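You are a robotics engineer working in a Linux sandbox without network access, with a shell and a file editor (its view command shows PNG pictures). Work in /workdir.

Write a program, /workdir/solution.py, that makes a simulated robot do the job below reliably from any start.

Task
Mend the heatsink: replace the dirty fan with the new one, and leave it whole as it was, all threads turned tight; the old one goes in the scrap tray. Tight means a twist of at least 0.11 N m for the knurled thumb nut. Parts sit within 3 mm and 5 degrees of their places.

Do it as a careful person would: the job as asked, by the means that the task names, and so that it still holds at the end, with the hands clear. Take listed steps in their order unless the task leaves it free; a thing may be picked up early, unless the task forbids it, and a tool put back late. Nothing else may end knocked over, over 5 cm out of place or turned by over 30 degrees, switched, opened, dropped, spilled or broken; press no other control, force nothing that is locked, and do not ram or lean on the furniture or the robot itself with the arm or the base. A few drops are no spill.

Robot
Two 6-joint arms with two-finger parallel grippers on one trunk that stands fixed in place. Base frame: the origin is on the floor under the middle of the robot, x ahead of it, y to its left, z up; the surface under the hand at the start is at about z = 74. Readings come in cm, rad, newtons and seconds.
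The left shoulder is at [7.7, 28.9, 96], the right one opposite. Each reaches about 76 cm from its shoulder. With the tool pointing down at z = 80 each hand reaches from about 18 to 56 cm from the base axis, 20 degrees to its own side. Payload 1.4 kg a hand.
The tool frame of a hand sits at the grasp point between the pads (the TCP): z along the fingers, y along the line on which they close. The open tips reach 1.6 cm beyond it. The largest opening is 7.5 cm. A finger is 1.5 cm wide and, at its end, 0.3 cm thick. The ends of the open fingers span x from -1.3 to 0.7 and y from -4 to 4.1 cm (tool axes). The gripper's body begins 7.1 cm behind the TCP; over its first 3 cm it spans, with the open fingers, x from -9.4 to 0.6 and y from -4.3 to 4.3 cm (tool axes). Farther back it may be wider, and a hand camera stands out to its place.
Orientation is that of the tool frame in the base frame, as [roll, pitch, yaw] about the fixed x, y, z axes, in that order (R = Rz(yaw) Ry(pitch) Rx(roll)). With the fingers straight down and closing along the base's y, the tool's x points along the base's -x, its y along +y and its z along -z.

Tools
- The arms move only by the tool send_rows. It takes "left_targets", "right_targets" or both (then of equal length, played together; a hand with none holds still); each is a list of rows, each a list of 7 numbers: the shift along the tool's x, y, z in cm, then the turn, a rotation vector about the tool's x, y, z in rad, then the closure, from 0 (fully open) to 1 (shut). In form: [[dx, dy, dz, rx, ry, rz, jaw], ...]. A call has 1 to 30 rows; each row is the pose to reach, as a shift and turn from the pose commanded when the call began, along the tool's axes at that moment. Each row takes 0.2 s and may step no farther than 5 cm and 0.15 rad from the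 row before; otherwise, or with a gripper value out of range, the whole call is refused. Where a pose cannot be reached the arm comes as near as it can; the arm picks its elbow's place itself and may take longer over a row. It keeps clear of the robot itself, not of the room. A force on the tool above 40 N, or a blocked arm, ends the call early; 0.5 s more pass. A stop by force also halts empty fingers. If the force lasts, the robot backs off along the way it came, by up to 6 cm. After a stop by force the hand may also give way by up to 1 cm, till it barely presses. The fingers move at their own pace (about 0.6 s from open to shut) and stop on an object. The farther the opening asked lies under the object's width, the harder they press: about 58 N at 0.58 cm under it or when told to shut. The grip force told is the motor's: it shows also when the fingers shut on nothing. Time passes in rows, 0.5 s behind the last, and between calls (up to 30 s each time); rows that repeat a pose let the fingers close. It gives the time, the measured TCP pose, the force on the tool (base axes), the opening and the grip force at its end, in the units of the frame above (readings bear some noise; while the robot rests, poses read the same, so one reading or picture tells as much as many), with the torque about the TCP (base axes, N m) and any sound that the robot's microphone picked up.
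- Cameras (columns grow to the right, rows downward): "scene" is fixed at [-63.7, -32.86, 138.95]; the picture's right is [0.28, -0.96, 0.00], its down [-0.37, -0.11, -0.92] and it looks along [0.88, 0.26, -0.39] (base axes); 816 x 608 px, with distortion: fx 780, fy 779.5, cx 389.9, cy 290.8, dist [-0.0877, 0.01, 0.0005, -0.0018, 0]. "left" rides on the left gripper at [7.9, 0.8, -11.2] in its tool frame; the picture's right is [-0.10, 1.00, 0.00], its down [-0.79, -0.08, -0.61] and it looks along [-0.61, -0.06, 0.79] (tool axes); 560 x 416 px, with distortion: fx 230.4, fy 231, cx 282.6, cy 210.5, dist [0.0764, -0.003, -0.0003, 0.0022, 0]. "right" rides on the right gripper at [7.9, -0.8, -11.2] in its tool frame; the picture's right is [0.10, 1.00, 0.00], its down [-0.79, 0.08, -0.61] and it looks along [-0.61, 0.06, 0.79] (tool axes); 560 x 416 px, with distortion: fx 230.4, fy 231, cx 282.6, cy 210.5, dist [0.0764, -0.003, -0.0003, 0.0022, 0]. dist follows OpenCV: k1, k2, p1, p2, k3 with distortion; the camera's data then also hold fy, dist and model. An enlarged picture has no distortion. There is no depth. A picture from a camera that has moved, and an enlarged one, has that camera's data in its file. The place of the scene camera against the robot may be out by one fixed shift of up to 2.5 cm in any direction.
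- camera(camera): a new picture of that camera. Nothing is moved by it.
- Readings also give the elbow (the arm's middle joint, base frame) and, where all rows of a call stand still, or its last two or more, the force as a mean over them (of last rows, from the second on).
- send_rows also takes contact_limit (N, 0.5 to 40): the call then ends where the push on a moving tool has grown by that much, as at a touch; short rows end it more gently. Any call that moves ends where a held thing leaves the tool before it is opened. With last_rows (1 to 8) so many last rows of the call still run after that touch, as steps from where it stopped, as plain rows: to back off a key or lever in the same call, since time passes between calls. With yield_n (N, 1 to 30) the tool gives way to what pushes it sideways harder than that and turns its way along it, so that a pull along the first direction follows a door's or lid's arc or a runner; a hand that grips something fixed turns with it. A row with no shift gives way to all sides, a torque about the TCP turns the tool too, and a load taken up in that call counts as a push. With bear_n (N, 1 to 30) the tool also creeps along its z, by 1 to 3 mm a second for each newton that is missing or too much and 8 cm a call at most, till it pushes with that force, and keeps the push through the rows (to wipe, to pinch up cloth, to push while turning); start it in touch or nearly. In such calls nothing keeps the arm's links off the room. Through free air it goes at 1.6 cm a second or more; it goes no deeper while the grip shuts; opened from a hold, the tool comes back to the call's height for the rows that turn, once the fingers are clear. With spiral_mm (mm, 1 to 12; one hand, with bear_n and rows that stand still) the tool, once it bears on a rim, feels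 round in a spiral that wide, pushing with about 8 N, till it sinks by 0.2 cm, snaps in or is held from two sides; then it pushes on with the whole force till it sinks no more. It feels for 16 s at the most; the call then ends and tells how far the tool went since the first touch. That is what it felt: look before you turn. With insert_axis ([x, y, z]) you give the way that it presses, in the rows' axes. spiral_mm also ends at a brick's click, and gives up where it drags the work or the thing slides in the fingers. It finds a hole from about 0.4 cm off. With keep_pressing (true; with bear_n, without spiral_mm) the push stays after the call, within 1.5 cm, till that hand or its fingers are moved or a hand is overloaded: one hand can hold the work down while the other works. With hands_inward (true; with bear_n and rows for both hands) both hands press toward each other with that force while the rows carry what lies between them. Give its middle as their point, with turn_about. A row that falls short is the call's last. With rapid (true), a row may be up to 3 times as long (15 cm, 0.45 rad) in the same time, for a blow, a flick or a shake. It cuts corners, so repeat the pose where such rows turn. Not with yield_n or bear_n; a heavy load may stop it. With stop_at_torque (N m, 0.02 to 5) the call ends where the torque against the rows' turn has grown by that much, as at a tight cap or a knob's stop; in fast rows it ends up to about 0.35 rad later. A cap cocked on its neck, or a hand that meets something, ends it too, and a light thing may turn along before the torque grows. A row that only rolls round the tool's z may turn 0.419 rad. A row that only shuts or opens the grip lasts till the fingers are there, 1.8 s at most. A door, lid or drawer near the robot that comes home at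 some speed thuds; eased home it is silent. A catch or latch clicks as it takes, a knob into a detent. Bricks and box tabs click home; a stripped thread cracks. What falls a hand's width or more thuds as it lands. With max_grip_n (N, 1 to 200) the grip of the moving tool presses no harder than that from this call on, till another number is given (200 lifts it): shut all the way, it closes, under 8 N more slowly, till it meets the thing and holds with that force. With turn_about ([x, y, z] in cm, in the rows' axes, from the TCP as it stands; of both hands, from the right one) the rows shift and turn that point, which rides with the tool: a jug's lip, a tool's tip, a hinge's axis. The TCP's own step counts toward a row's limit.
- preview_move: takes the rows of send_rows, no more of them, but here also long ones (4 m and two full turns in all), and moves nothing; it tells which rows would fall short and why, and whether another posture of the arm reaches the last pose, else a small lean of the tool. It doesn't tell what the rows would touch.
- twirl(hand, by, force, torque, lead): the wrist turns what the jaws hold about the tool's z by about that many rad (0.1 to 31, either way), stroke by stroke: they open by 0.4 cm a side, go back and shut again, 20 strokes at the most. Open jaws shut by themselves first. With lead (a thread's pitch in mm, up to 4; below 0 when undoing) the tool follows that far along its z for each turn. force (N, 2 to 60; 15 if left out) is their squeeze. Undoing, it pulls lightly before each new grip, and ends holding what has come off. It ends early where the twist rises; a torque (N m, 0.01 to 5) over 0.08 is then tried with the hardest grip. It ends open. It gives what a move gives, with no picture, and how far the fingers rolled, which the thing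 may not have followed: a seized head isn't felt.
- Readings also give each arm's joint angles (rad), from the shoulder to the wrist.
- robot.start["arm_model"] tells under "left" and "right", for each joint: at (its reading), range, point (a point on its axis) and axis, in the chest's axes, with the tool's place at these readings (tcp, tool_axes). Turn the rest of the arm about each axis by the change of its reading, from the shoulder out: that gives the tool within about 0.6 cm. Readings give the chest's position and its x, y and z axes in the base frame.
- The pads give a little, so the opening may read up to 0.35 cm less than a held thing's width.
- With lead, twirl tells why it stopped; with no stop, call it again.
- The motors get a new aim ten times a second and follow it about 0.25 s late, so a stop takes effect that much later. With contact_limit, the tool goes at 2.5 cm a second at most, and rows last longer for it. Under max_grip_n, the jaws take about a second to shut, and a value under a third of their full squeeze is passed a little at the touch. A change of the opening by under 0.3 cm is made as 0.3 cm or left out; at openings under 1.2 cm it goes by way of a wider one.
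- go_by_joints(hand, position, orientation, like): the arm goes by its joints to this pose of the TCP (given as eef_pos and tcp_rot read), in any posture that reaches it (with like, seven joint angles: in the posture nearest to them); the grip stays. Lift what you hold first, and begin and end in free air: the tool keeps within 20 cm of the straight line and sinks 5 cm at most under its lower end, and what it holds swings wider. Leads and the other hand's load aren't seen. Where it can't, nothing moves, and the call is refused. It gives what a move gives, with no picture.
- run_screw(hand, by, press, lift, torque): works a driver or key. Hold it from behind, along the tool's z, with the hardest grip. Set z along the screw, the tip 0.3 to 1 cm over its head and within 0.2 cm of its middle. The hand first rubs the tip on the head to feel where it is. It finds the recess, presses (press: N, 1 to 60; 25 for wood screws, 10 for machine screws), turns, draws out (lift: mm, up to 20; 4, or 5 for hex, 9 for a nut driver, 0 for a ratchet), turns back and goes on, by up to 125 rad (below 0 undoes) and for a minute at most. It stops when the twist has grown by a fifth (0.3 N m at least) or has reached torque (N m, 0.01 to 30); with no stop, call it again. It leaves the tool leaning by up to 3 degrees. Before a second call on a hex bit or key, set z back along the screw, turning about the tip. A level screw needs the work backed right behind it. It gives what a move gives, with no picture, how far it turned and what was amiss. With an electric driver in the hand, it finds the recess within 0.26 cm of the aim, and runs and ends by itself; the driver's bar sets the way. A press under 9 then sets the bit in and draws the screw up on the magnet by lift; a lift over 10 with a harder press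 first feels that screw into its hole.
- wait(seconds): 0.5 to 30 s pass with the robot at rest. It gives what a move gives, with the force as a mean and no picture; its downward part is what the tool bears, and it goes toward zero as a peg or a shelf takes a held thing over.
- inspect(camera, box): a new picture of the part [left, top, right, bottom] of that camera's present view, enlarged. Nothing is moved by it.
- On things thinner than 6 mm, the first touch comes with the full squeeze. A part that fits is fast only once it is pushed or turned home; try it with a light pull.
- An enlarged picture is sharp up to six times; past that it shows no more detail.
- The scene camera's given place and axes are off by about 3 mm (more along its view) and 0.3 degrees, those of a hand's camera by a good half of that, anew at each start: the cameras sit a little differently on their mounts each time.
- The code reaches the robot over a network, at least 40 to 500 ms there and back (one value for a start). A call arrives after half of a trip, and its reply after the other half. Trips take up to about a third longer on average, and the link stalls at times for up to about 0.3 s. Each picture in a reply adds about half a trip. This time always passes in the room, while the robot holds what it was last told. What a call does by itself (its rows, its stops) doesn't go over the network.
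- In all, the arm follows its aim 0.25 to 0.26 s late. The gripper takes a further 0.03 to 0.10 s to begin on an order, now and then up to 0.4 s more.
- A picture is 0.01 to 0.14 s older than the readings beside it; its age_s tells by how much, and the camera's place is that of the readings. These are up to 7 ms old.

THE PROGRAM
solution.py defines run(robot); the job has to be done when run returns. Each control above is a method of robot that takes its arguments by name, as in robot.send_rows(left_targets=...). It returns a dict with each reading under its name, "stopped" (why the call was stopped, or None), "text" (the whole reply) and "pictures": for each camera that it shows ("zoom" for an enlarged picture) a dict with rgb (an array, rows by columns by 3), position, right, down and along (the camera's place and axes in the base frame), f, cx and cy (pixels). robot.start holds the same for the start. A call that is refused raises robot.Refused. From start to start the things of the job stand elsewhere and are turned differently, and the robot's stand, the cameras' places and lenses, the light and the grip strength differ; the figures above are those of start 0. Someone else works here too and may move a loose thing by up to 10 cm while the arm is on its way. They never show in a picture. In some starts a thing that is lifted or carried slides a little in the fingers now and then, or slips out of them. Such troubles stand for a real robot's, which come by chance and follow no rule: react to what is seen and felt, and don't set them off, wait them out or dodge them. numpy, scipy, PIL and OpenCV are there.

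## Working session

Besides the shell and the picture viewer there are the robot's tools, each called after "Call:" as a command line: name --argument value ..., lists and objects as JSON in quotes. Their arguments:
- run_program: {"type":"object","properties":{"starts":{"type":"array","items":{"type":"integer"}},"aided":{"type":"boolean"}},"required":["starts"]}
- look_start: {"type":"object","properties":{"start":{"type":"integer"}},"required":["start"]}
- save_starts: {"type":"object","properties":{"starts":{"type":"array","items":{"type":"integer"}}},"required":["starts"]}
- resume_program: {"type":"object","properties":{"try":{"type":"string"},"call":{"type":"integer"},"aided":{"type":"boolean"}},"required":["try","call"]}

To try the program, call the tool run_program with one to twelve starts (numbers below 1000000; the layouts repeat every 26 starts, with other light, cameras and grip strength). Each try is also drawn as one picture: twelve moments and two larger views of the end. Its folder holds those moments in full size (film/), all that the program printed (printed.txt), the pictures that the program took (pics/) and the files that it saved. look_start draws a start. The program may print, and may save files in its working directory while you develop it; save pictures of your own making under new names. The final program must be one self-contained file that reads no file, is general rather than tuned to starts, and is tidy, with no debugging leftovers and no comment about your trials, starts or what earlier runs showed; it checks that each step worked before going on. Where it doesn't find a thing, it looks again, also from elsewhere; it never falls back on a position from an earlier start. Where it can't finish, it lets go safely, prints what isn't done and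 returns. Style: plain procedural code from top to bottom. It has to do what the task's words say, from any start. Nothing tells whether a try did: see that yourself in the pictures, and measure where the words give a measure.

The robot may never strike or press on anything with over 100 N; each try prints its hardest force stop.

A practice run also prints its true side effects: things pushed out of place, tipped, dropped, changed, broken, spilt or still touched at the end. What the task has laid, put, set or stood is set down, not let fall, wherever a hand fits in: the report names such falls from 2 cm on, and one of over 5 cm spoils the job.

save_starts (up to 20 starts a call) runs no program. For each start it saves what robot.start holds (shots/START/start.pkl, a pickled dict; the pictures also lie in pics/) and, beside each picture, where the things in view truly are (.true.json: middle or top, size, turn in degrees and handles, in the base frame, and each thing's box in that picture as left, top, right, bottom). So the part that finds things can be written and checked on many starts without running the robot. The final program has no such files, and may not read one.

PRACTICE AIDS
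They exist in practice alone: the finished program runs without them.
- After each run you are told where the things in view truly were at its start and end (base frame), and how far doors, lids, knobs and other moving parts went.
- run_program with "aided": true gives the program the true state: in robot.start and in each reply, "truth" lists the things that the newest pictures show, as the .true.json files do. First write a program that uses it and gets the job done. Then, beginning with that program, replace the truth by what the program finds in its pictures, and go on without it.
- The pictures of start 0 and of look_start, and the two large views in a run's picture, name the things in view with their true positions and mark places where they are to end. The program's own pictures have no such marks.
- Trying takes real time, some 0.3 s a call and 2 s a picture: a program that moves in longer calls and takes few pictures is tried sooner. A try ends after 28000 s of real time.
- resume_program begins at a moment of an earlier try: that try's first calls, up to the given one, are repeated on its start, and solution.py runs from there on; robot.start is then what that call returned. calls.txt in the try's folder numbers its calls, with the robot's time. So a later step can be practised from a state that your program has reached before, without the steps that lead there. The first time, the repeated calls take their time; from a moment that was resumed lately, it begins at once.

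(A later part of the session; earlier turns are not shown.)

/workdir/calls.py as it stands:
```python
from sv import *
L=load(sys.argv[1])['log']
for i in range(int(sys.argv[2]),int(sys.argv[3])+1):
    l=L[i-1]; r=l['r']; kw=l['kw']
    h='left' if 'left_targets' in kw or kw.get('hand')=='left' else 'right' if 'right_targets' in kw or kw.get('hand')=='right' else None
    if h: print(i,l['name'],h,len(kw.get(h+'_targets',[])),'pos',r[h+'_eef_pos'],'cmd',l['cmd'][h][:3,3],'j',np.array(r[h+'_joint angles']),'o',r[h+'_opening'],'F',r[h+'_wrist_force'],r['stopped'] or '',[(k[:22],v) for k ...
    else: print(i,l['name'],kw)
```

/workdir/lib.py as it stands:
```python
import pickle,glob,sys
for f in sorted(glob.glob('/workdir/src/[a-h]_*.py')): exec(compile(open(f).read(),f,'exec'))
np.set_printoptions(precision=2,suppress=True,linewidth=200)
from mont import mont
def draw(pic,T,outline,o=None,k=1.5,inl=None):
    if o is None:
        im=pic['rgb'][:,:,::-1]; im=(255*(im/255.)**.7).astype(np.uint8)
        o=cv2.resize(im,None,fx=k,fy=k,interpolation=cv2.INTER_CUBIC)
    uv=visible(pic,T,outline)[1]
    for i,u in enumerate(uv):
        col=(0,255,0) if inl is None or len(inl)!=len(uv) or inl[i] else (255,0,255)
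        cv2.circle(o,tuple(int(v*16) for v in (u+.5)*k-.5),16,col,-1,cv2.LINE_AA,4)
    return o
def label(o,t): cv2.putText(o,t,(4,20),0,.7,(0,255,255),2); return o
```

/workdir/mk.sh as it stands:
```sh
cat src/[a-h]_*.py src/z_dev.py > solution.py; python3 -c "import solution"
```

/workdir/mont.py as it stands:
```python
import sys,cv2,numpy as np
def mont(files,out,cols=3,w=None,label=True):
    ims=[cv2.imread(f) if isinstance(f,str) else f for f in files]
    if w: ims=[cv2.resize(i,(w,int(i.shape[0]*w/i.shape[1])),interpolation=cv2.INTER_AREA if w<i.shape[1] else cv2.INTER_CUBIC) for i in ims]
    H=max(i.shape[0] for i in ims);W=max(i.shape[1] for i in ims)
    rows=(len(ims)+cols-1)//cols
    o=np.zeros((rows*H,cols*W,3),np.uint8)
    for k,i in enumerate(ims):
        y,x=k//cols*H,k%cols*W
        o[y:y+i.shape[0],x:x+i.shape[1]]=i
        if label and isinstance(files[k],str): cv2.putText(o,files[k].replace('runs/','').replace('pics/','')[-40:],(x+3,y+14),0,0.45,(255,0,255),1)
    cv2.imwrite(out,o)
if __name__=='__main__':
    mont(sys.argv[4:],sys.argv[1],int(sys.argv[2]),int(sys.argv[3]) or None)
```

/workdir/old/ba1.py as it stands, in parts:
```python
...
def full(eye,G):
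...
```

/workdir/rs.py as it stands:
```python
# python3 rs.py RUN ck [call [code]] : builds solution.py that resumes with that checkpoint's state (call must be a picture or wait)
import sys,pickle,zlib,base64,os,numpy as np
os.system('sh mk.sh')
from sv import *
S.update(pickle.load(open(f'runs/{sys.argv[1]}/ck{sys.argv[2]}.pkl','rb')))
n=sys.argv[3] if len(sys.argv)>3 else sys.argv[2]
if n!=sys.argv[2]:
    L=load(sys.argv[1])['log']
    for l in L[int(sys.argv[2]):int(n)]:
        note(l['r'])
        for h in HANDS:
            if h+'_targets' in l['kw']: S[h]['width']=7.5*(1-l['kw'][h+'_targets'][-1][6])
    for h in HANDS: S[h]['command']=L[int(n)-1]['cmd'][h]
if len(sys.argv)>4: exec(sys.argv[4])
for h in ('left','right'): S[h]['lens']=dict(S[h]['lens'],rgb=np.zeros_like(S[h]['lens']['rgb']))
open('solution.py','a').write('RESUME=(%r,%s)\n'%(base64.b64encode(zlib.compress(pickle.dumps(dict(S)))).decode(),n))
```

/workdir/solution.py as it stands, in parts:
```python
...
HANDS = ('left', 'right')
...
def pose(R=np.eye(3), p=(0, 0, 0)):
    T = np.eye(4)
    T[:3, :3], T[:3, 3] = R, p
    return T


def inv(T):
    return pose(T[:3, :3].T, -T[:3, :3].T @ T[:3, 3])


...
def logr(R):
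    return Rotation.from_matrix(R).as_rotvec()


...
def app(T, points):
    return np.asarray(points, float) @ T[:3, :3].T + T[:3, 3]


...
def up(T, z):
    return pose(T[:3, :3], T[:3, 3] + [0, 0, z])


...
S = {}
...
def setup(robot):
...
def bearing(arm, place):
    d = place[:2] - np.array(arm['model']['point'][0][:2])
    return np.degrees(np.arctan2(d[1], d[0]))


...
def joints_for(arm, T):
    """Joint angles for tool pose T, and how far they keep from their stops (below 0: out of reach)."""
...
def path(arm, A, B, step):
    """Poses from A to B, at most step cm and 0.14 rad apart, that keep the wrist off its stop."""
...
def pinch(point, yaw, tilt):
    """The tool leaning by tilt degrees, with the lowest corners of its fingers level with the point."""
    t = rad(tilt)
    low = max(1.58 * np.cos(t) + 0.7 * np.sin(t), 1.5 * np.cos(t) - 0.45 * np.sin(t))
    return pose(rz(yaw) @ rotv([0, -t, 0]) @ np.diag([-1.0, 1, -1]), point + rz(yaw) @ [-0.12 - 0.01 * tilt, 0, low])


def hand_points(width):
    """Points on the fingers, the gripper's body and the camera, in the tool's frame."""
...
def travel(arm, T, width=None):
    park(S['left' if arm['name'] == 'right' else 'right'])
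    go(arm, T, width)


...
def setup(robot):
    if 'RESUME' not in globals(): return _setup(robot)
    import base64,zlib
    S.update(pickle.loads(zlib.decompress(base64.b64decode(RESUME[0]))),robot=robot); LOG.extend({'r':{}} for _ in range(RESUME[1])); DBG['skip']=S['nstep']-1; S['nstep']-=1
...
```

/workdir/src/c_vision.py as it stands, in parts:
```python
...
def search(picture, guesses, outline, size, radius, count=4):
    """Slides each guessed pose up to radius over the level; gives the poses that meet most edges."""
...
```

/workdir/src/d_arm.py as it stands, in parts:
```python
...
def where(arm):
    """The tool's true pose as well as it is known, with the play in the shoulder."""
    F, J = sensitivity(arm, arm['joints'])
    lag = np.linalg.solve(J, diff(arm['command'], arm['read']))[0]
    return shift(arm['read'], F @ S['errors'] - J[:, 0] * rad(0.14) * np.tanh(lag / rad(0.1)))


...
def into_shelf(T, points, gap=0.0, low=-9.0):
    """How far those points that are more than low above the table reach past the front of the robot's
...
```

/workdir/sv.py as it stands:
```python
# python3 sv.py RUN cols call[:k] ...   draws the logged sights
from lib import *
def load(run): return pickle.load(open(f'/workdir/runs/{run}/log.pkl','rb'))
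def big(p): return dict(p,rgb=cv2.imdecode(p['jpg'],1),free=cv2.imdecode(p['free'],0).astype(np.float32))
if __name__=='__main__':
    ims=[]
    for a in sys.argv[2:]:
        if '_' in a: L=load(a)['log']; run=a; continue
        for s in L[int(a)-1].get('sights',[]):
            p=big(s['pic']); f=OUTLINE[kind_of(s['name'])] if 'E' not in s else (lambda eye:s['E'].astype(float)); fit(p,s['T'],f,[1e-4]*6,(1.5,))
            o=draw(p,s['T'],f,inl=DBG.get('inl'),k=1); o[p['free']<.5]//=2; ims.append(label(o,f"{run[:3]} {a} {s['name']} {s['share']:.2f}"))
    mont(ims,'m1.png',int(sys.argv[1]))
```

```bash
cd /workdir; python3 calls.py 041_start318 388 413 | sed -e 's/  */ /g' | cut -c1-290
```

```text
388 inspect {'camera': 'left', 'box': [192, 30, 353, 207]}
389 send_rows left 30 pos [19.43, -9.36, 85.37] cmd [19.35 -9.4 84.6 ] j [ 1.23 0.64 0. 1.46 1.06 1.27 -1.57] o 7.45 F [1.5, -2.3, -0.4] [('left hand out of reach', "row 4 (row 4: the arm would meet the robot's body; short by 0.0 cm and 0.157 rad)")]
390 wait {'seconds': 0.5}
391 send_rows left 6 pos [19.53, -9.44, 88.36] cmd [19.43 -9.36 85.37] j [ 1.22 0.61 0. 1.39 1.15 1.27 -1.58] o 7.45 F [2.5, -6.1, -0.4] 
392 send_rows left 1 pos [19.66, -9.4, 88.38] cmd [19.43 -9.36 88.37] j [ 1.22 0.61 0. 1.39 1.16 1.27 -1.58] o 7.45 F [-2.5, 4.8, -1.0] 
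393 go_by_joints left 0 pos [19.48, -9.48, 88.39] cmd [19.6 -9.42 88.36] j [ 1.23 0.61 0. 1.39 1.15 1.27 -1.58] o 7.45 F [1.9, -2.9, 2.3] 
394 send_rows left 30 pos [19.36, -9.66, 88.16] cmd [19.6 -9.42 88.36] j [ 1.28 0.85 0. 1.02 1.31 1.58 -0.29] o 7.45 F [-0.5, 2.7, 0.1] [('left hand out of reach', "row 10 (row 10: the arm would meet the robot's body; short by 0.9 cm and 0.105 rad)")]
395 wait {'seconds': 0.5}
396 send_rows left 6 pos [19.46, -9.88, 90.77] cmd [19.36 -9.66 88.16] j [ 1.28 0.86 0. 0.9 1.42 1.58 -0.28] o 7.45 F [-0.7, 2.3, -0.5] 
397 send_rows left 1 pos [19.65, -10.06, 90.41] cmd [19.36 -9.66 91.16] j [ 1.28 0.87 0. 0.89 1.42 1.58 -0.28] o 7.45 F [2.0, -8.3, 1.2] 
398 go_by_joints left 0 pos [19.55, -9.88, 90.36] cmd [19.52 -9.86 90.77] j [ 1.28 0.87 0. 0.89 1.42 1.58 -0.28] o 7.45 F [1.1, -1.7, -0.8] 
399 send_rows left 21 pos [19.45, -10.06, 81.15] cmd [19.52 -9.86 90.77] j [0.94 0.85 0. 1.52 0.89 0.99 1.4 ] o 7.45 F [3.2, -3.9, -0.8] [('left hand out of reach', "row 18 (row 18: the arm would meet the robot's body; short by 0.3 cm and 0.052 rad)")]
400 wait {'seconds': 0.5}
401 send_rows left 6 pos [19.53, -9.95, 83.99] cmd [ 19.45 -10.06 81.15] j [0.94 0.8 0. 1.5 0.97 0.99 1.4 ] o 7.45 F [-1.0, -0.3, -0.5] 
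402 send_rows left 1 pos [19.69, -9.89, 84.02] cmd [ 19.45 -10.06 84.15] j [0.93 0.8 0. 1.5 0.97 0.99 1.4 ] o 7.45 F [-0.4, -0.5, -0.1] 
403 go_by_joints left 0 pos [19.66, -9.89, 83.93] cmd [19.62 -9.92 83.99] j [0.94 0.8 0. 1.5 0.96 0.99 1.4 ] o 7.45 F [2.7, -3.8, 0.5] 
404 send_rows left 6 pos [19.54, -9.9, 83.84] cmd [19.62 -9.92 83.99] j [0.94 0.8 0. 1.51 0.96 0.99 1.41] o 7.45 F [1.4, -1.0, -0.6] [('left hand out of reach', "row 2 (row 2: the arm would meet the robot's body; short by 1.2 cm and 0.035 rad)")]
405 wait {'seconds': 0.5}
406 send_rows left 6 pos [19.56, -9.88, 83.83] cmd [19.54 -9.9 83.84] j [0.94 0.8 0. 1.51 0.96 0.99 1.41] o 7.45 F [0.7, -0.2, -0.8] [('left hand out of reach', "row 1 (row 1: the arm would meet the robot's body; short by 0.4 cm and 0.0 rad)")]
407 wait {'seconds': 0.5}
408 send_rows left 6 pos [19.56, -9.89, 83.84] cmd [19.56 -9.88 83.83] j [0.94 0.8 0. 1.51 0.96 0.99 1.41] o 7.45 F [0.7, -0.6, -0.6] [('left hand out of reach', "row 1 (row 1: the arm would meet the robot's body; short by 0.5 cm and 0.0 rad)")]
409 wait {'seconds': 0.5}
410 send_rows left 6 pos [19.61, -9.75, 86.7] cmd [19.56 -9.89 83.84] j [0.93 0.75 0. 1.47 1.05 0.99 1.41] o 7.45 F [0.8, -1.2, -0.9] 
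411 send_rows left 1 pos [19.78, -9.73, 86.64] cmd [19.56 -9.89 86.84] j [0.93 0.75 0. 1.47 1.04 0.99 1.41] o 7.45 F [-3.9, 2.8, 0.9] 
412 go_by_joints left 0 pos [19.7, -9.74, 86.63] cmd [19.7 -9.72 86.7 ] j [0.93 0.75 0. 1.48 1.04 0.99 1.41] o 7.45 F [0.5, -1.6, 0.6] 
413 send_rows left 8 pos [19.75, -9.85, 85.66] cmd [19.7 -9.72 86.7 ] j [0.93 0.75 0. 1.51 0.98 0.98 1.43] o 7.45 F [1.7, -3.4, 0.1] [('left hand out of reach', "row 3 (row 3: the arm would meet the robot's body; short by 1.1 cm and 0.0 rad)")]
```

```bash
cd /workdir; cat src/[a-h]_*.py > solution.py; cat >> solution.py <<'E'

def run(robot):
    import pickle
    setup(robot); out=[]; rng=np.random.default_rng(0); shown=0
    def ok(arm,T):
        nonlocal shown
        # go over it first, then down
        A=up(T,max(0,100-T[2,3])); rows=[inv(arm['command'])@C for C in path(arm,arm['command'],A,100)[3::4]+[A,T]]
        rows=[np.r_[R[:3,3],logr(R[:3,:3]),0].tolist() for R in rows]
        r=robot.preview_move(**{arm['name']+'_targets':rows})
        if shown<6: shown+=1; print({k:v for k,v in r.items() if k!='pictures'})
        t=r['text']
        return ('body' not in t), t
    n=0
    while n<170:
        arm=S[HANDS[n%2]]; y=rng.uniform(-22,0); z=rng.choice([76.5,76.5,78,80,82,84,86,88]); tilt=rng.uniform(-40,45)
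        h=bearing(arm,np.array([20,y,0]))+rng.uniform(-115,115)
        P=lambda x:pose(pinch(np.zeros(3),h,tilt)[:3,:3],(x,y,z))
        if min(joints_for(arm,up(P(x),dz))[1] for x in (15,22,30) for dz in (0,))<0.1 or app(P(20),hand_points(7.5))[:,2].min()<73.5: continue
        n+=1; lo,hi=12.,32.; ts=[]
        for _ in range(6):
            m=(lo+hi)/2; g,t=ok(arm,P(m)); ts.append((m,t))
            if g: hi=m
            else: lo=m
        out.append((arm['name'],P((lo+hi)/2),h,tilt,ts))
    pickle.dump((out,robot.start['arm_model']),open('probe.pkl','wb'))
E
```

```text
(no output)
```

Call:
run_program --starts '[318]'

```text
start 318: the program ran to its end; ended at 50 s after 1020 calls; force stops 0; side effects: none; picture: runs/042_start318/film.png
truly, at the start (base frame, cm): new fan middle [23.5, -5.9, 75.2], turned -145.0 degrees; dust filter middle [38.2, -1.4, 82.6], turned -135.0 degrees; wire guard middle [38.2, -1.4, 83.4], turned -135.0 degrees; knurled thumb nut middle [38.2, 2.1, 84.1], turned -135.0 degrees; knurled thumb nut middle [38.2, -4.9, 84.1], turned -135.0 degrees; dirty fan middle [38.2, -1.4, 81.0], turned -135.0 degrees; cool scrap top [49.9, 13.1, 74.4], turned -135.0 degrees; copper heatsink middle [38.2, -1.4, 78.9], turned -135.0 degrees; ribbed parts rest middle [33.6, -19.4, 74.6], turned -135.0 degrees; brown parts box lid flap middle [20.5, -24.0, 74.1], turned to 0.0 degrees (shut 90.0, open 0.0); scrap tray middle [49.9, 13.1, 75.7], turned -135.0 degrees; brown parts box lid middle [14.0, -30.6, 74.1], turned to 0.0 degrees (shut 90.0, open 0.0); brown parts box right lid wing middle [21.7, -37.9, 74.1], turned to 0.0 degrees (shut 90.0, open 0.0); brown parts box left back ear middle [-1.2, -29.2,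 74.1], turned to 0.0 degrees (shut 90.0, open 0.0); brown parts box back wall middle [7.1, -37.4, 74.1], turned to -0.0 degrees (shut 90.0, open 0.0)
truly, at the end (base frame, cm): new fan middle [23.5, -5.9, 75.2], turned -145.0 degrees; dust filter middle [38.2, -1.4, 82.6], turned -135.0 degrees; wire guard middle [38.2, -1.4, 83.4], turned -135.0 degrees; knurled thumb nut middle [38.2, 2.1, 84.1], turned -135.0 degrees; knurled thumb nut middle [38.2, -4.9, 84.1], turned -135.0 degrees; dirty fan middle [38.2, -1.4, 81.0], turned -135.0 degrees; cool scrap top [49.9, 13.1, 74.4], turned -135.0 degrees; copper heatsink middle [38.2, -1.4, 78.9], turned -135.0 degrees; ribbed parts rest middle [33.6, -19.4, 74.6], turned -135.0 degrees; brown parts box lid flap middle [20.5, -24.0, 74.1], turned to 0.0 degrees (shut 90.0, open 0.0); scrap tray middle [49.9, 13.1, 75.7], turned -135.0 degrees; brown parts box lid middle [14.0, -30.6, 74.1], turned to 0.0 degrees (shut 90.0, open 0.0); brown parts box right lid wing middle [21.7, -37.9, 74.1], turned to 0.0 degrees (shut 90.0, open 0.0); brown parts box left back ear middle [-1.2, -29.2, 74.1], turned to 0.0 degrees (shut 90.0, open 0.0); brown parts box back wall middle [7.1, -37.4, 74.1], turned to -0.0 degrees (shut 90.0, open 0.0)
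truly, parts that move: brown parts box lid flap turns from 90 (shut) to 0 (open) degrees: 0 at the start, 0 to 0 on the way, 0 at the end; brown parts box lid turns from 90 (shut) to 0 (open) degrees: 0 at the start, 0 to 0 on the way, 0 at the end; brown parts box right lid wing turns from 90 (shut) to 0 (open) degrees: 0 at the start, 0 to 0 on the way, 0 at the end; brown parts box left back ear turns from 90 (shut) to 0 (open) degrees: 0 at the start, 0 to 0 on the way, 0 at the end; brown parts box back wall turns from 90 (shut) to 0 (open) degrees: -0 at the start, -0 to -0 on the way, -0 at the end
{'stopped': None, 'text': 'left hand would fall short: row 1, 2, 3, 4, 5, 6, 7, 8 (row 1: joint 4 at its end (1 is at the shoulder); short by 3.6 cm and 0.471 rad; no clear posture reaches the last pose from here)', 'left hand would fall short': 'row 1, 2, 3, 4, 5, 6, 7, 8 (row 1: joint 4 at its end (1 is at the shoulder); short by 3.6 cm and 0.471 rad; no clear posture reaches the last pose from here)'}
{'stopped': None, 'text': 'left hand would fall short: row 1, 2, 3, 4, 5, 6, 7, 8 (row 1: joint 4 at its end (1 is at the shoulder); short by 3.9 cm and 0.471 rad; no clear posture reaches the last pose from here)', 'left hand would fall short': 'row 1, 2, 3, 4, 5, 6, 7, 8 (row 1: joint 4 at its end (1 is at the shoulder); short by 3.9 cm and 0.471 rad; no clear posture reaches the last pose from here)'}
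{'stopped': None, 'text': 'left hand would fall short: row 1, 2, 3, 4, 5, 6, 7, 8 (row 1: joint 4 at its end (1 is at the shoulder); short by 4.1 cm and 0.471 rad; no clear posture reaches the last pose from here)', 'left hand would fall short': 'row 1, 2, 3, 4, 5, 6, 7, 8 (row 1: joint 4 at its end (1 is at the shoulder); short by 4.1 cm and 0.471 rad; no clear posture reaches the last pose from here)'}
{'stopped': None, 'text': 'left hand would fall short: row 1, 2, 3, 4, 5, 6, 7, 8 (row 1: joint 4 at its end (1 is at the shoulder); short by 4.2 cm and 0.471 rad; no clear posture reaches the last pose from here)', 'left hand would fall short': 'row 1, 2, 3, 4, 5, 6, 7, 8 (row 1: joint 4 at its end (1 is at the shoulder); short by 4.2 cm and 0.471 rad; no clear posture reaches the last pose from here)'}
{'stopped': None, 'text': 'left hand would fall short: row 1, 2, 3, 4, 5, 6, 7, 8 (row 1: joint 4 at its end (1 is at the shoulder); short by 4.2 cm and 0.471 rad; no clear posture reaches the last pose from here)', 'left hand would fall short': 'row 1, 2, 3, 4, 5, 6, 7, 8 (row 1: joint 4 at its end (1 is at the shoulder); short by 4.2 cm and 0.471 rad; no clear posture reaches the last pose from here)'}
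{'stopped': None, 'text': 'left hand would fall short: row 1, 2, 3, 4, 5, 6, 7, 8 (row 1: joint 4 at its end (1 is at the shoulder); short by 4.2 cm and 0.471 rad; no clear posture reaches the last pose from here)', 'left hand would fall short': 'row 1, 2, 3, 4, 5, 6, 7, 8 (row 1: joint 4 at its end (1 is at the shoulder); short by 4.2 cm and 0.471 rad; no clear posture reaches the last pose from here)'}
```

```bash
cd /workdir; python3 - <<'E'
import pickle,re,collections
out,_=pickle.load(open('runs/042_start318/probe.pkl','rb'))
c=collections.Counter(re.sub(r'[\d.]+(, \d+)*','#',t)[:200] for o in out for m,t in o[4])
for k,v in c.most_common(14): print(v,k)
E
```

```text
298 left hand would fall short: row # (row #: the arm would meet the other arm; short by # cm and # rad; no clear posture reaches the last pose from here)
207 every row is in reach
113 right hand would fall short: row # (row #: joint # at its end (# is at the shoulder); short by # cm and # rad; no clear posture reaches the last pose from here)
89 left hand would fall short: row # (row #: joint # at its end (# is at the shoulder); short by # cm and # rad; no clear posture reaches the last pose from here)
52 right hand would fall short: row # (row #: the arm would meet the robot's body; short by # cm and # rad; no clear posture reaches the last pose from here; it does with the tool turned by [-##, -#] rad
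45 right hand would fall short: row # (row #: the arm would meet the robot's body; short by # cm and # rad; no clear posture reaches the last pose from here; it does with the tool turned by [-###] rad ab
35 right hand would fall short: row # (row #: the arm would meet the robot's body; short by # cm and # rad; no clear posture reaches the last pose from here)
28 left hand would fall short: row # (row #: the arm would meet the robot's body; short by # cm and # rad; no clear posture reaches the last pose from here)
17 left hand would fall short: row # (row #: the arm would meet the other arm; short by # cm and # rad; no clear posture reaches the last pose from here; it does with the tool turned by [-#, -##] rad abo
16 left hand would fall short: row # (row #: the arm would meet the other arm; short by # cm and # rad; no clear posture reaches the last pose from here; it does with the tool turned by [-##, -#] rad abo
15 left hand would fall short: row # (row #: the arm would meet the other arm; short by # cm and # rad; another posture of the arm reaches the last pose)
15 right hand would fall short: row # (row #: joint # at its end (# is at the shoulder); short by # cm and # rad; another posture of the arm reaches the last pose)
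12 right hand would fall short: row # (row #: the arm would meet the robot's body; short by # cm and # rad; no clear posture reaches the last pose from here; it does with the tool turned by [###] rad abo
12 left hand would fall short: row # (row #: the arm would meet the other arm; short by # cm and # rad; no clear posture reaches the last pose from here; it does with the tool turned by [#, -##] rad abou
```

```bash
cd /workdir; cat src/[a-h]_*.py > solution.py; cat >> solution.py <<'E'

def run(robot):
    import pickle
    setup(robot); out=[]; rng=np.random.default_rng(0)
    for hand in HANDS:
        arm=S[hand]; travel(arm,pinch(np.array([33,-5,89.]),bearing(arm,np.array([33,-5])),10),7.5)
        n=0
        while n<330:
            y=rng.uniform(-22,0); z=rng.choice([76.5,76.5,78,80,82,84,86,88]); tilt=rng.uniform(-40,45)
            h=bearing(arm,np.array([20,y,0]))+rng.uniform(-115,115)
            P=lambda x:pose(pinch(np.zeros(3),h,tilt)[:3,:3],(x,y,z))
            if min(joints_for(arm,P(x))[1] for x in (16,22,32))<0.1 or app(P(20),hand_points(7.5))[:,2].min()<73.5: continue
            n+=1
            way=path(arm,arm['command'],P(32),100); xs=list(np.arange(31.3,13,-0.7))
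            rows=[inv(arm['command'])@C for C in [way[len(way)//2],P(32)]+[P(x) for x in xs]]
            rows=[np.r_[R[:3,3],logr(R[:3,:3]),0].tolist() for R in rows]
            out.append((hand,P(0),h,tilt,[None,32]+xs,robot.preview_move(**{hand+'_targets':rows})['text']))
    pickle.dump((out,robot.start['arm_model']),open('probe.pkl','wb'))
E
```

```text
(no output)
```

Call:
resume_program --try "042_start318" --call 1

```text
start 318: the program crashed; ended at 0 s after 0 calls; force stops 0; side effects: none; picture: runs/043_start318/film.png
truly, at the start (base frame, cm): new fan middle [23.5, -5.9, 75.2], turned -145.0 degrees; dust filter middle [38.2, -1.4, 82.6], turned -135.0 degrees; wire guard middle [38.2, -1.4, 83.4], turned -135.0 degrees; knurled thumb nut middle [38.2, 2.1, 84.1], turned -135.0 degrees; knurled thumb nut middle [38.2, -4.9, 84.1], turned -135.0 degrees; dirty fan middle [38.2, -1.4, 81.0], turned -135.0 degrees; cool scrap top [49.9, 13.1, 74.4], turned -135.0 degrees; copper heatsink middle [38.2, -1.4, 78.9], turned -135.0 degrees; ribbed parts rest middle [33.6, -19.4, 74.6], turned -135.0 degrees; brown parts box lid flap middle [20.5, -24.0, 74.1], turned to 0.0 degrees (shut 90.0, open 0.0); scrap tray middle [49.9, 13.1, 75.7], turned -135.0 degrees; brown parts box lid middle [14.0, -30.6, 74.1], turned to 0.0 degrees (shut 90.0, open 0.0); brown parts box right lid wing middle [21.7, -37.9, 74.1], turned to 0.0 degrees (shut 90.0, open 0.0); brown parts box left back ear middle [-1.2, -29.2, 74.1], turned to 0.0 degrees (shut 90.0, open 0.0); brown parts box back wall middle [7.1, -37.4, 74.1], turned to -0.0 degrees (shut 90.0, open 0.0)
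truly, at the end (base frame, cm): new fan middle [23.5, -5.9, 75.2], turned -145.0 degrees; dust filter middle [38.2, -1.4, 82.6], turned -135.0 degrees; wire guard middle [38.2, -1.4, 83.4], turned -135.0 degrees; knurled thumb nut middle [38.2, 2.1, 84.1], turned -135.0 degrees; knurled thumb nut middle [38.2, -4.9, 84.1], turned -135.0 degrees; dirty fan middle [38.2, -1.4, 81.0], turned -135.0 degrees; cool scrap top [49.9, 13.1, 74.4], turned -135.0 degrees; copper heatsink middle [38.2, -1.4, 78.9], turned -135.0 degrees; ribbed parts rest middle [33.6, -19.4, 74.6], turned -135.0 degrees; brown parts box lid flap middle [20.5, -24.0, 74.1], turned to 0.0 degrees (shut 90.0, open 0.0); scrap tray middle [49.9, 13.1, 75.7], turned -135.0 degrees; brown parts box lid middle [14.0, -30.6, 74.1], turned to 0.0 degrees (shut 90.0, open 0.0); brown parts box right lid wing middle [21.7, -37.9, 74.1], turned to 0.0 degrees (shut 90.0, open 0.0); brown parts box left back ear middle [-1.2, -29.2, 74.1], turned to 0.0 degrees (shut 90.0, open 0.0); brown parts box back wall middle [7.1, -37.4, 74.1], turned to -0.0 degrees (shut 90.0, open 0.0)
truly, parts that move: brown parts box lid flap turns from 90 (shut) to 0 (open) degrees: 0 at the start, 0 to 0 on the way, 0 at the end; brown parts box lid turns from 90 (shut) to 0 (open) degrees: 0 at the start, 0 to 0 on the way, 0 at the end; brown parts box right lid wing turns from 90 (shut) to 0 (open) degrees: 0 at the start, 0 to 0 on the way, 0 at the end; brown parts box left back ear turns from 90 (shut) to 0 (open) degrees: 0 at the start, 0 to 0 on the way, 0 at the end; brown parts box back wall turns from 90 (shut) to 0 (open) degrees: -0 at the start, -0 to -0 on the way, -0 at the end
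Traceback (most recent call last):
  File "solution.py", line 1557, in run
    setup(robot); out=[]; rng=np.random.default_rng(0)
    ~~~~~^^^^^^^
  File "solution.py", line 402, in setup
    lens, tool = robot.start['pictures'][hand], reading(robot.start, hand)
                 ~~~~~~~~~~~~~~~~~~~~~~~^^^^^^
KeyError: 'left'
```

```bash
cd /workdir; sed -n '/^def run(robot):$/,$p' solution.py | awk '/^def run\(robot\):$/{n++} n==2' > probe_run.txt; python3 rs.py 038_start318 357 357; echo >> solution.py; cat probe_run.txt >> solution.py; tail -n 18 solution.py | cut -c1-100 | head -5
```

```text
def run(robot):
    import pickle
    setup(robot); out=[]; rng=np.random.default_rng(0)
    for hand in HANDS:
```

Call:
resume_program --try "038_start318" --call 357

```text
start 318: the program ran to its end; ended at 742 s after 666 calls; force stops 0; side effects: none; picture: runs/044_start318/film.png
truly, at the start (base frame, cm): new fan middle [23.5, -5.9, 75.2], turned -145.0 degrees; dust filter middle [38.2, -1.4, 82.6], turned -135.0 degrees; wire guard middle [38.2, -1.4, 83.4], turned -135.0 degrees; knurled thumb nut middle [38.2, 2.1, 84.1], turned -135.0 degrees; knurled thumb nut middle [38.2, -4.9, 84.1], turned -135.0 degrees; dirty fan middle [38.2, -1.4, 81.0], turned -135.0 degrees; cool scrap top [49.9, 13.1, 74.4], turned -135.0 degrees; copper heatsink middle [38.2, -1.4, 78.9], turned -135.0 degrees; ribbed parts rest middle [33.6, -19.4, 74.6], turned -135.0 degrees; brown parts box lid flap middle [20.5, -24.0, 74.1], turned to 0.0 degrees (shut 90.0, open 0.0); scrap tray middle [49.9, 13.1, 75.7], turned -135.0 degrees; brown parts box lid middle [14.0, -30.6, 74.1], turned to 0.0 degrees (shut 90.0, open 0.0); brown parts box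 right lid wing middle [21.7, -37.9, 74.1], turned to 0.0 degrees (shut 90.0, open 0.0); brown parts box left back ear middle [-1.2, -29.2, 74.1], turned to 0.0 degrees (shut 90.0, open 0.0); brown parts box back wall middle [7.1, -37.4, 74.1], turned to -0.0 degrees (shut 90.0, open 0.0)
truly, at the end (base frame, cm): new fan middle [23.5, -5.9, 75.2], turned -145.0 degrees; dust filter middle [36.5, -22.4, 75.5], turned -135.0 degrees; wire guard middle [30.8, -16.7, 75.4], turned -135.0 degrees; knurled thumb nut middle [26.8, 2.2, 75.0], turned 103.0 degrees; knurled thumb nut middle [46.5, -17.8, 75.0], turned 148.0 degrees; dirty fan middle [49.9, 13.0, 75.6], turned -45.0 degrees; cool scrap top [49.9, 13.1, 74.4], turned -135.0 degrees; copper heatsink middle [38.2, -1.4, 78.9], turned -135.0 degrees; ribbed parts rest middle [33.6, -19.4, 74.6], turned -135.0 degrees; brown parts box lid flap middle [20.5, -24.0, 74.1], turned to 0.0 degrees (shut 90.0, open 0.0); scrap tray middle [49.9, 13.1, 75.7], turned -135.0 degrees; door lever middle [57.3, 58.9, 102.1], turned to -0.0 degrees (shut 0.0, open 40.0); leaflet middle [70.1, -21.6, 87.3], turned -135.0 degrees; brown parts box back wall middle [7.1, -37.4, 74.1], turned to -0.0 degrees (shut 90.0, open 0.0); brown parts box left back ear middle [-1.2, -29.2, 74.1], turned to 0.0 degrees (shut 90.0, open 0.0); door middle [36.9, 79.3, 99.9], turned to 0.0 degrees (shut 0.0, open 100.0)
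truly, parts that move: brown parts box lid flap turns from 90 (shut) to 0 (open) degrees: 0 at the start, 0 to 0 on the way, 0 at the end; brown parts box lid turns from 90 (shut) to 0 (open) degrees: 0 at the start, 0 to 0 on the way, 0 at the end; brown parts box right lid wing turns from 90 (shut) to 0 (open) degrees: 0 at the start, 0 to 0 on the way, 0 at the end; brown parts box left back ear turns from 90 (shut) to 0 (open) degrees: 0 at the start, 0 to 0 on the way, 0 at the end; brown parts box back wall turns from 90 (shut) to 0 (open) degrees: -0 at the start, -0 to -0 on the way, -0 at the end; door lever turns from 0 (shut) to 40 (open) degrees: -0 at the start, -0 to -0 on the way, -0 at the end; door turns from 0 (shut) to 100 (open) degrees: 0 at the start, 0 to 0 on the way, 0 at the end
```

```bash
cd /workdir; cat > t22.py <<'E'
from lib import *
import re,collections
from scipy.optimize import least_squares
out,model=pickle.load(open('runs/044_start318/probe.pkl','rb'))
D=[];c=collections.Counter()
for hand,T,h,tilt,xs,t in out:
    m=re.search(r'\(row (\d+): ([^;(]*)',t)
    if not m: c['ok']+=1; D.append((hand,T,h,tilt,12.5)); continue
    c[m[2]]+=1
    if 'body' in m[2] and int(m[1])>2: D.append((hand,T,h,tilt,xs[int(m[1])-1]+.35))
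print(c,len(D))
def mine(T):
    return into_shelf(T,hand_points(7.5),low=5.5)
e=np.array([x-mine(T) for _,T,_,_,x in D]); print('limit minus mine',np.percentile(e,[0,5,25,50,75,95,100]))
for k in np.argsort(-e)[:25]: print(D[k][0],int(D[k][2]),int(D[k][3]),D[k][1][1:3,3],round(D[k][4],1),round(e[k],1))
pickle.dump(D,open('probeD.pkl','wb'))
E
python3 t22.py
```

```text
Counter({"the arm would meet the robot's body": 585, 'ok': 58, 'joint 4 at its end ': 15, 'the arm would meet the other arm': 1, 'joint 6 at its end ': 1}) 639
limit minus mine [-18.72  -7.2   -2.59   0.01   0.46   1.05   4.16]
right 2 29 [-20.56  84.  ] 21.9 4.2
right 22 25 [-20.43  84.  ] 22.6 3.5
right -1 21 [-21.61  82.  ] 21.2 2.9
left -7 42 [-14.36  76.5 ] 31.6 2.7
left -8 42 [-12.54  78.  ] 31.6 2.6
right 13 42 [-3.57 76.5 ] 31.6 2.6
right -34 39 [-19.34  76.5 ] 30.3 2.3
right 133 1 [-18.94  82.  ] 24.0 2.0
left -22 44 [-6.78 76.5 ] 31.0 2.0
left -159 24 [-11.78  78.  ] 23.3 2.0
right 112 4 [-1.16 82.  ] 23.3 1.8
right 115 5 [-7.66 82.  ] 23.3 1.7
left -21 38 [-12.01  76.5 ] 30.3 1.7
left -136 25 [-1.92 78.  ] 24.0 1.6
left -142 29 [-6.79 80.  ] 21.9 1.6
left -159 11 [-2.05 82.  ] 21.9 1.5
right 25 44 [-3.2 78. ] 30.3 1.4
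left -121 40 [-2.74 80.  ] 21.9 1.3
left -134 13 [-0.11 82.  ] 22.6 1.3
right 135 12 [-12.01  82.  ] 22.6 1.3
right 134 11 [-8.39 84.  ] 21.2 1.3
left 12 -34 [-1.56 76.5 ] 16.3 1.2
left -110 11 [-5.26 82.  ] 22.6 1.2
right 1 -39 [-16.35  78.  ] 16.3 1.2
right 131 12 [-8.12 82.  ] 22.6 1.2
```

```bash
cd /workdir; cat > t23.py <<'E'
from lib import *
from scipy.optimize import least_squares
D=[d for d in pickle.load(open('probeD.pkl','rb')) if not(d[0]=='right' and d[1][1,3]<-17.5)]
R=np.array([d[1][:3,:3] for d in D]); Z=np.array([d[1][2,3] for d in D]); X=np.array([d[4] for d in D]); side=np.array([1 if d[0]=='left' else -1 for d in D])
def limit(p):
    sp=p.reshape(-1,4); lim=np.full(len(D),12.5)
    for x,y,z,r in sp:
        for s in (-1,1):
            c=R@np.array([x,s*y,z]); h=c[:,2]+Z
            dz=np.maximum(0,np.maximum(h-86,80-h)); q=r*r-dz*dz
            lim=np.maximum(lim,16+np.where(q>0,np.sqrt(np.maximum(q,0)),-6*np.sqrt(np.maximum(-q,0)))-c[:,0])
    return lim
best=None; rng=np.random.default_rng(0)
base=np.array([[0,3.9,0.8,1],[-1.5,4,-3,1.5],[-7,3,-7,2.5],[-1,3,-7.5,2.5],[9.5,1.5,-11,2.5],[-5,0,-15,5]],float)
for k in range(14):
    p=(base+rng.normal(0,.9,base.shape)*(k>0)*[1,1,1,.5]).ravel()
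    f=least_squares(lambda p:np.r_[limit(p)-X,0.02*(p-base.ravel())],p,loss='soft_l1',f_scale=.3,max_nfev=120)
    if best is None or f.cost<best.cost: best=f
print(best.x.reshape(-1,4),best.cost); e=X-limit(best.x); print(np.percentile(e,[0,1,5,25,50,75,95,99,100]))
for k in np.argsort(-abs(e))[:12]: print(D[k][0],int(D[k][2]),int(D[k][3]),D[k][1][1:3,3],round(D[k][4],1),round(e[k],1))
E
time python3 t23.py
```

```text
[[ -0.37   3.26   0.02   1.45]
 [ -1.8    3.38  -4.29   3.18]
 [ -7.45   4.34  -6.96   2.5 ]
 [ -0.97   4.59  -6.67   2.23]
 [  8.18   0.02 -12.27   1.6 ]
 [ -4.2    0.01 -15.01   3.5 ]] 30.50606616392539
[-6.33 -1.11 -0.62 -0.21  0.    0.22  0.64  1.49  5.85]
right 118 -39 [-10.89  88.  ] 12.5 -6.3
right 60 42 [-14.  88.] 18.4 5.9
right 58 23 [-11.93  88.  ] 16.3 3.8
right 74 26 [-14.  88.] 15.6 3.1
left -174 -34 [-1.1 88. ] 14.9 2.4
left 3 39 [-5.95 84.  ] 18.4 -2.1
right -27 33 [-7.03 82.  ] 21.9 -1.9
right 123 14 [-14.87  80.  ] 24.0 1.6
right 149 0 [-10.3  82. ] 24.0 1.5
left -142 -20 [-4.82 86.  ] 21.2 1.5
right 142 0 [-16.51  82.  ] 24.0 1.3
left -102 24 [-3.05 82.  ] 21.2 -1.2
real	0m16.201s
user	0m31.975s
sys	0m0.059s
```

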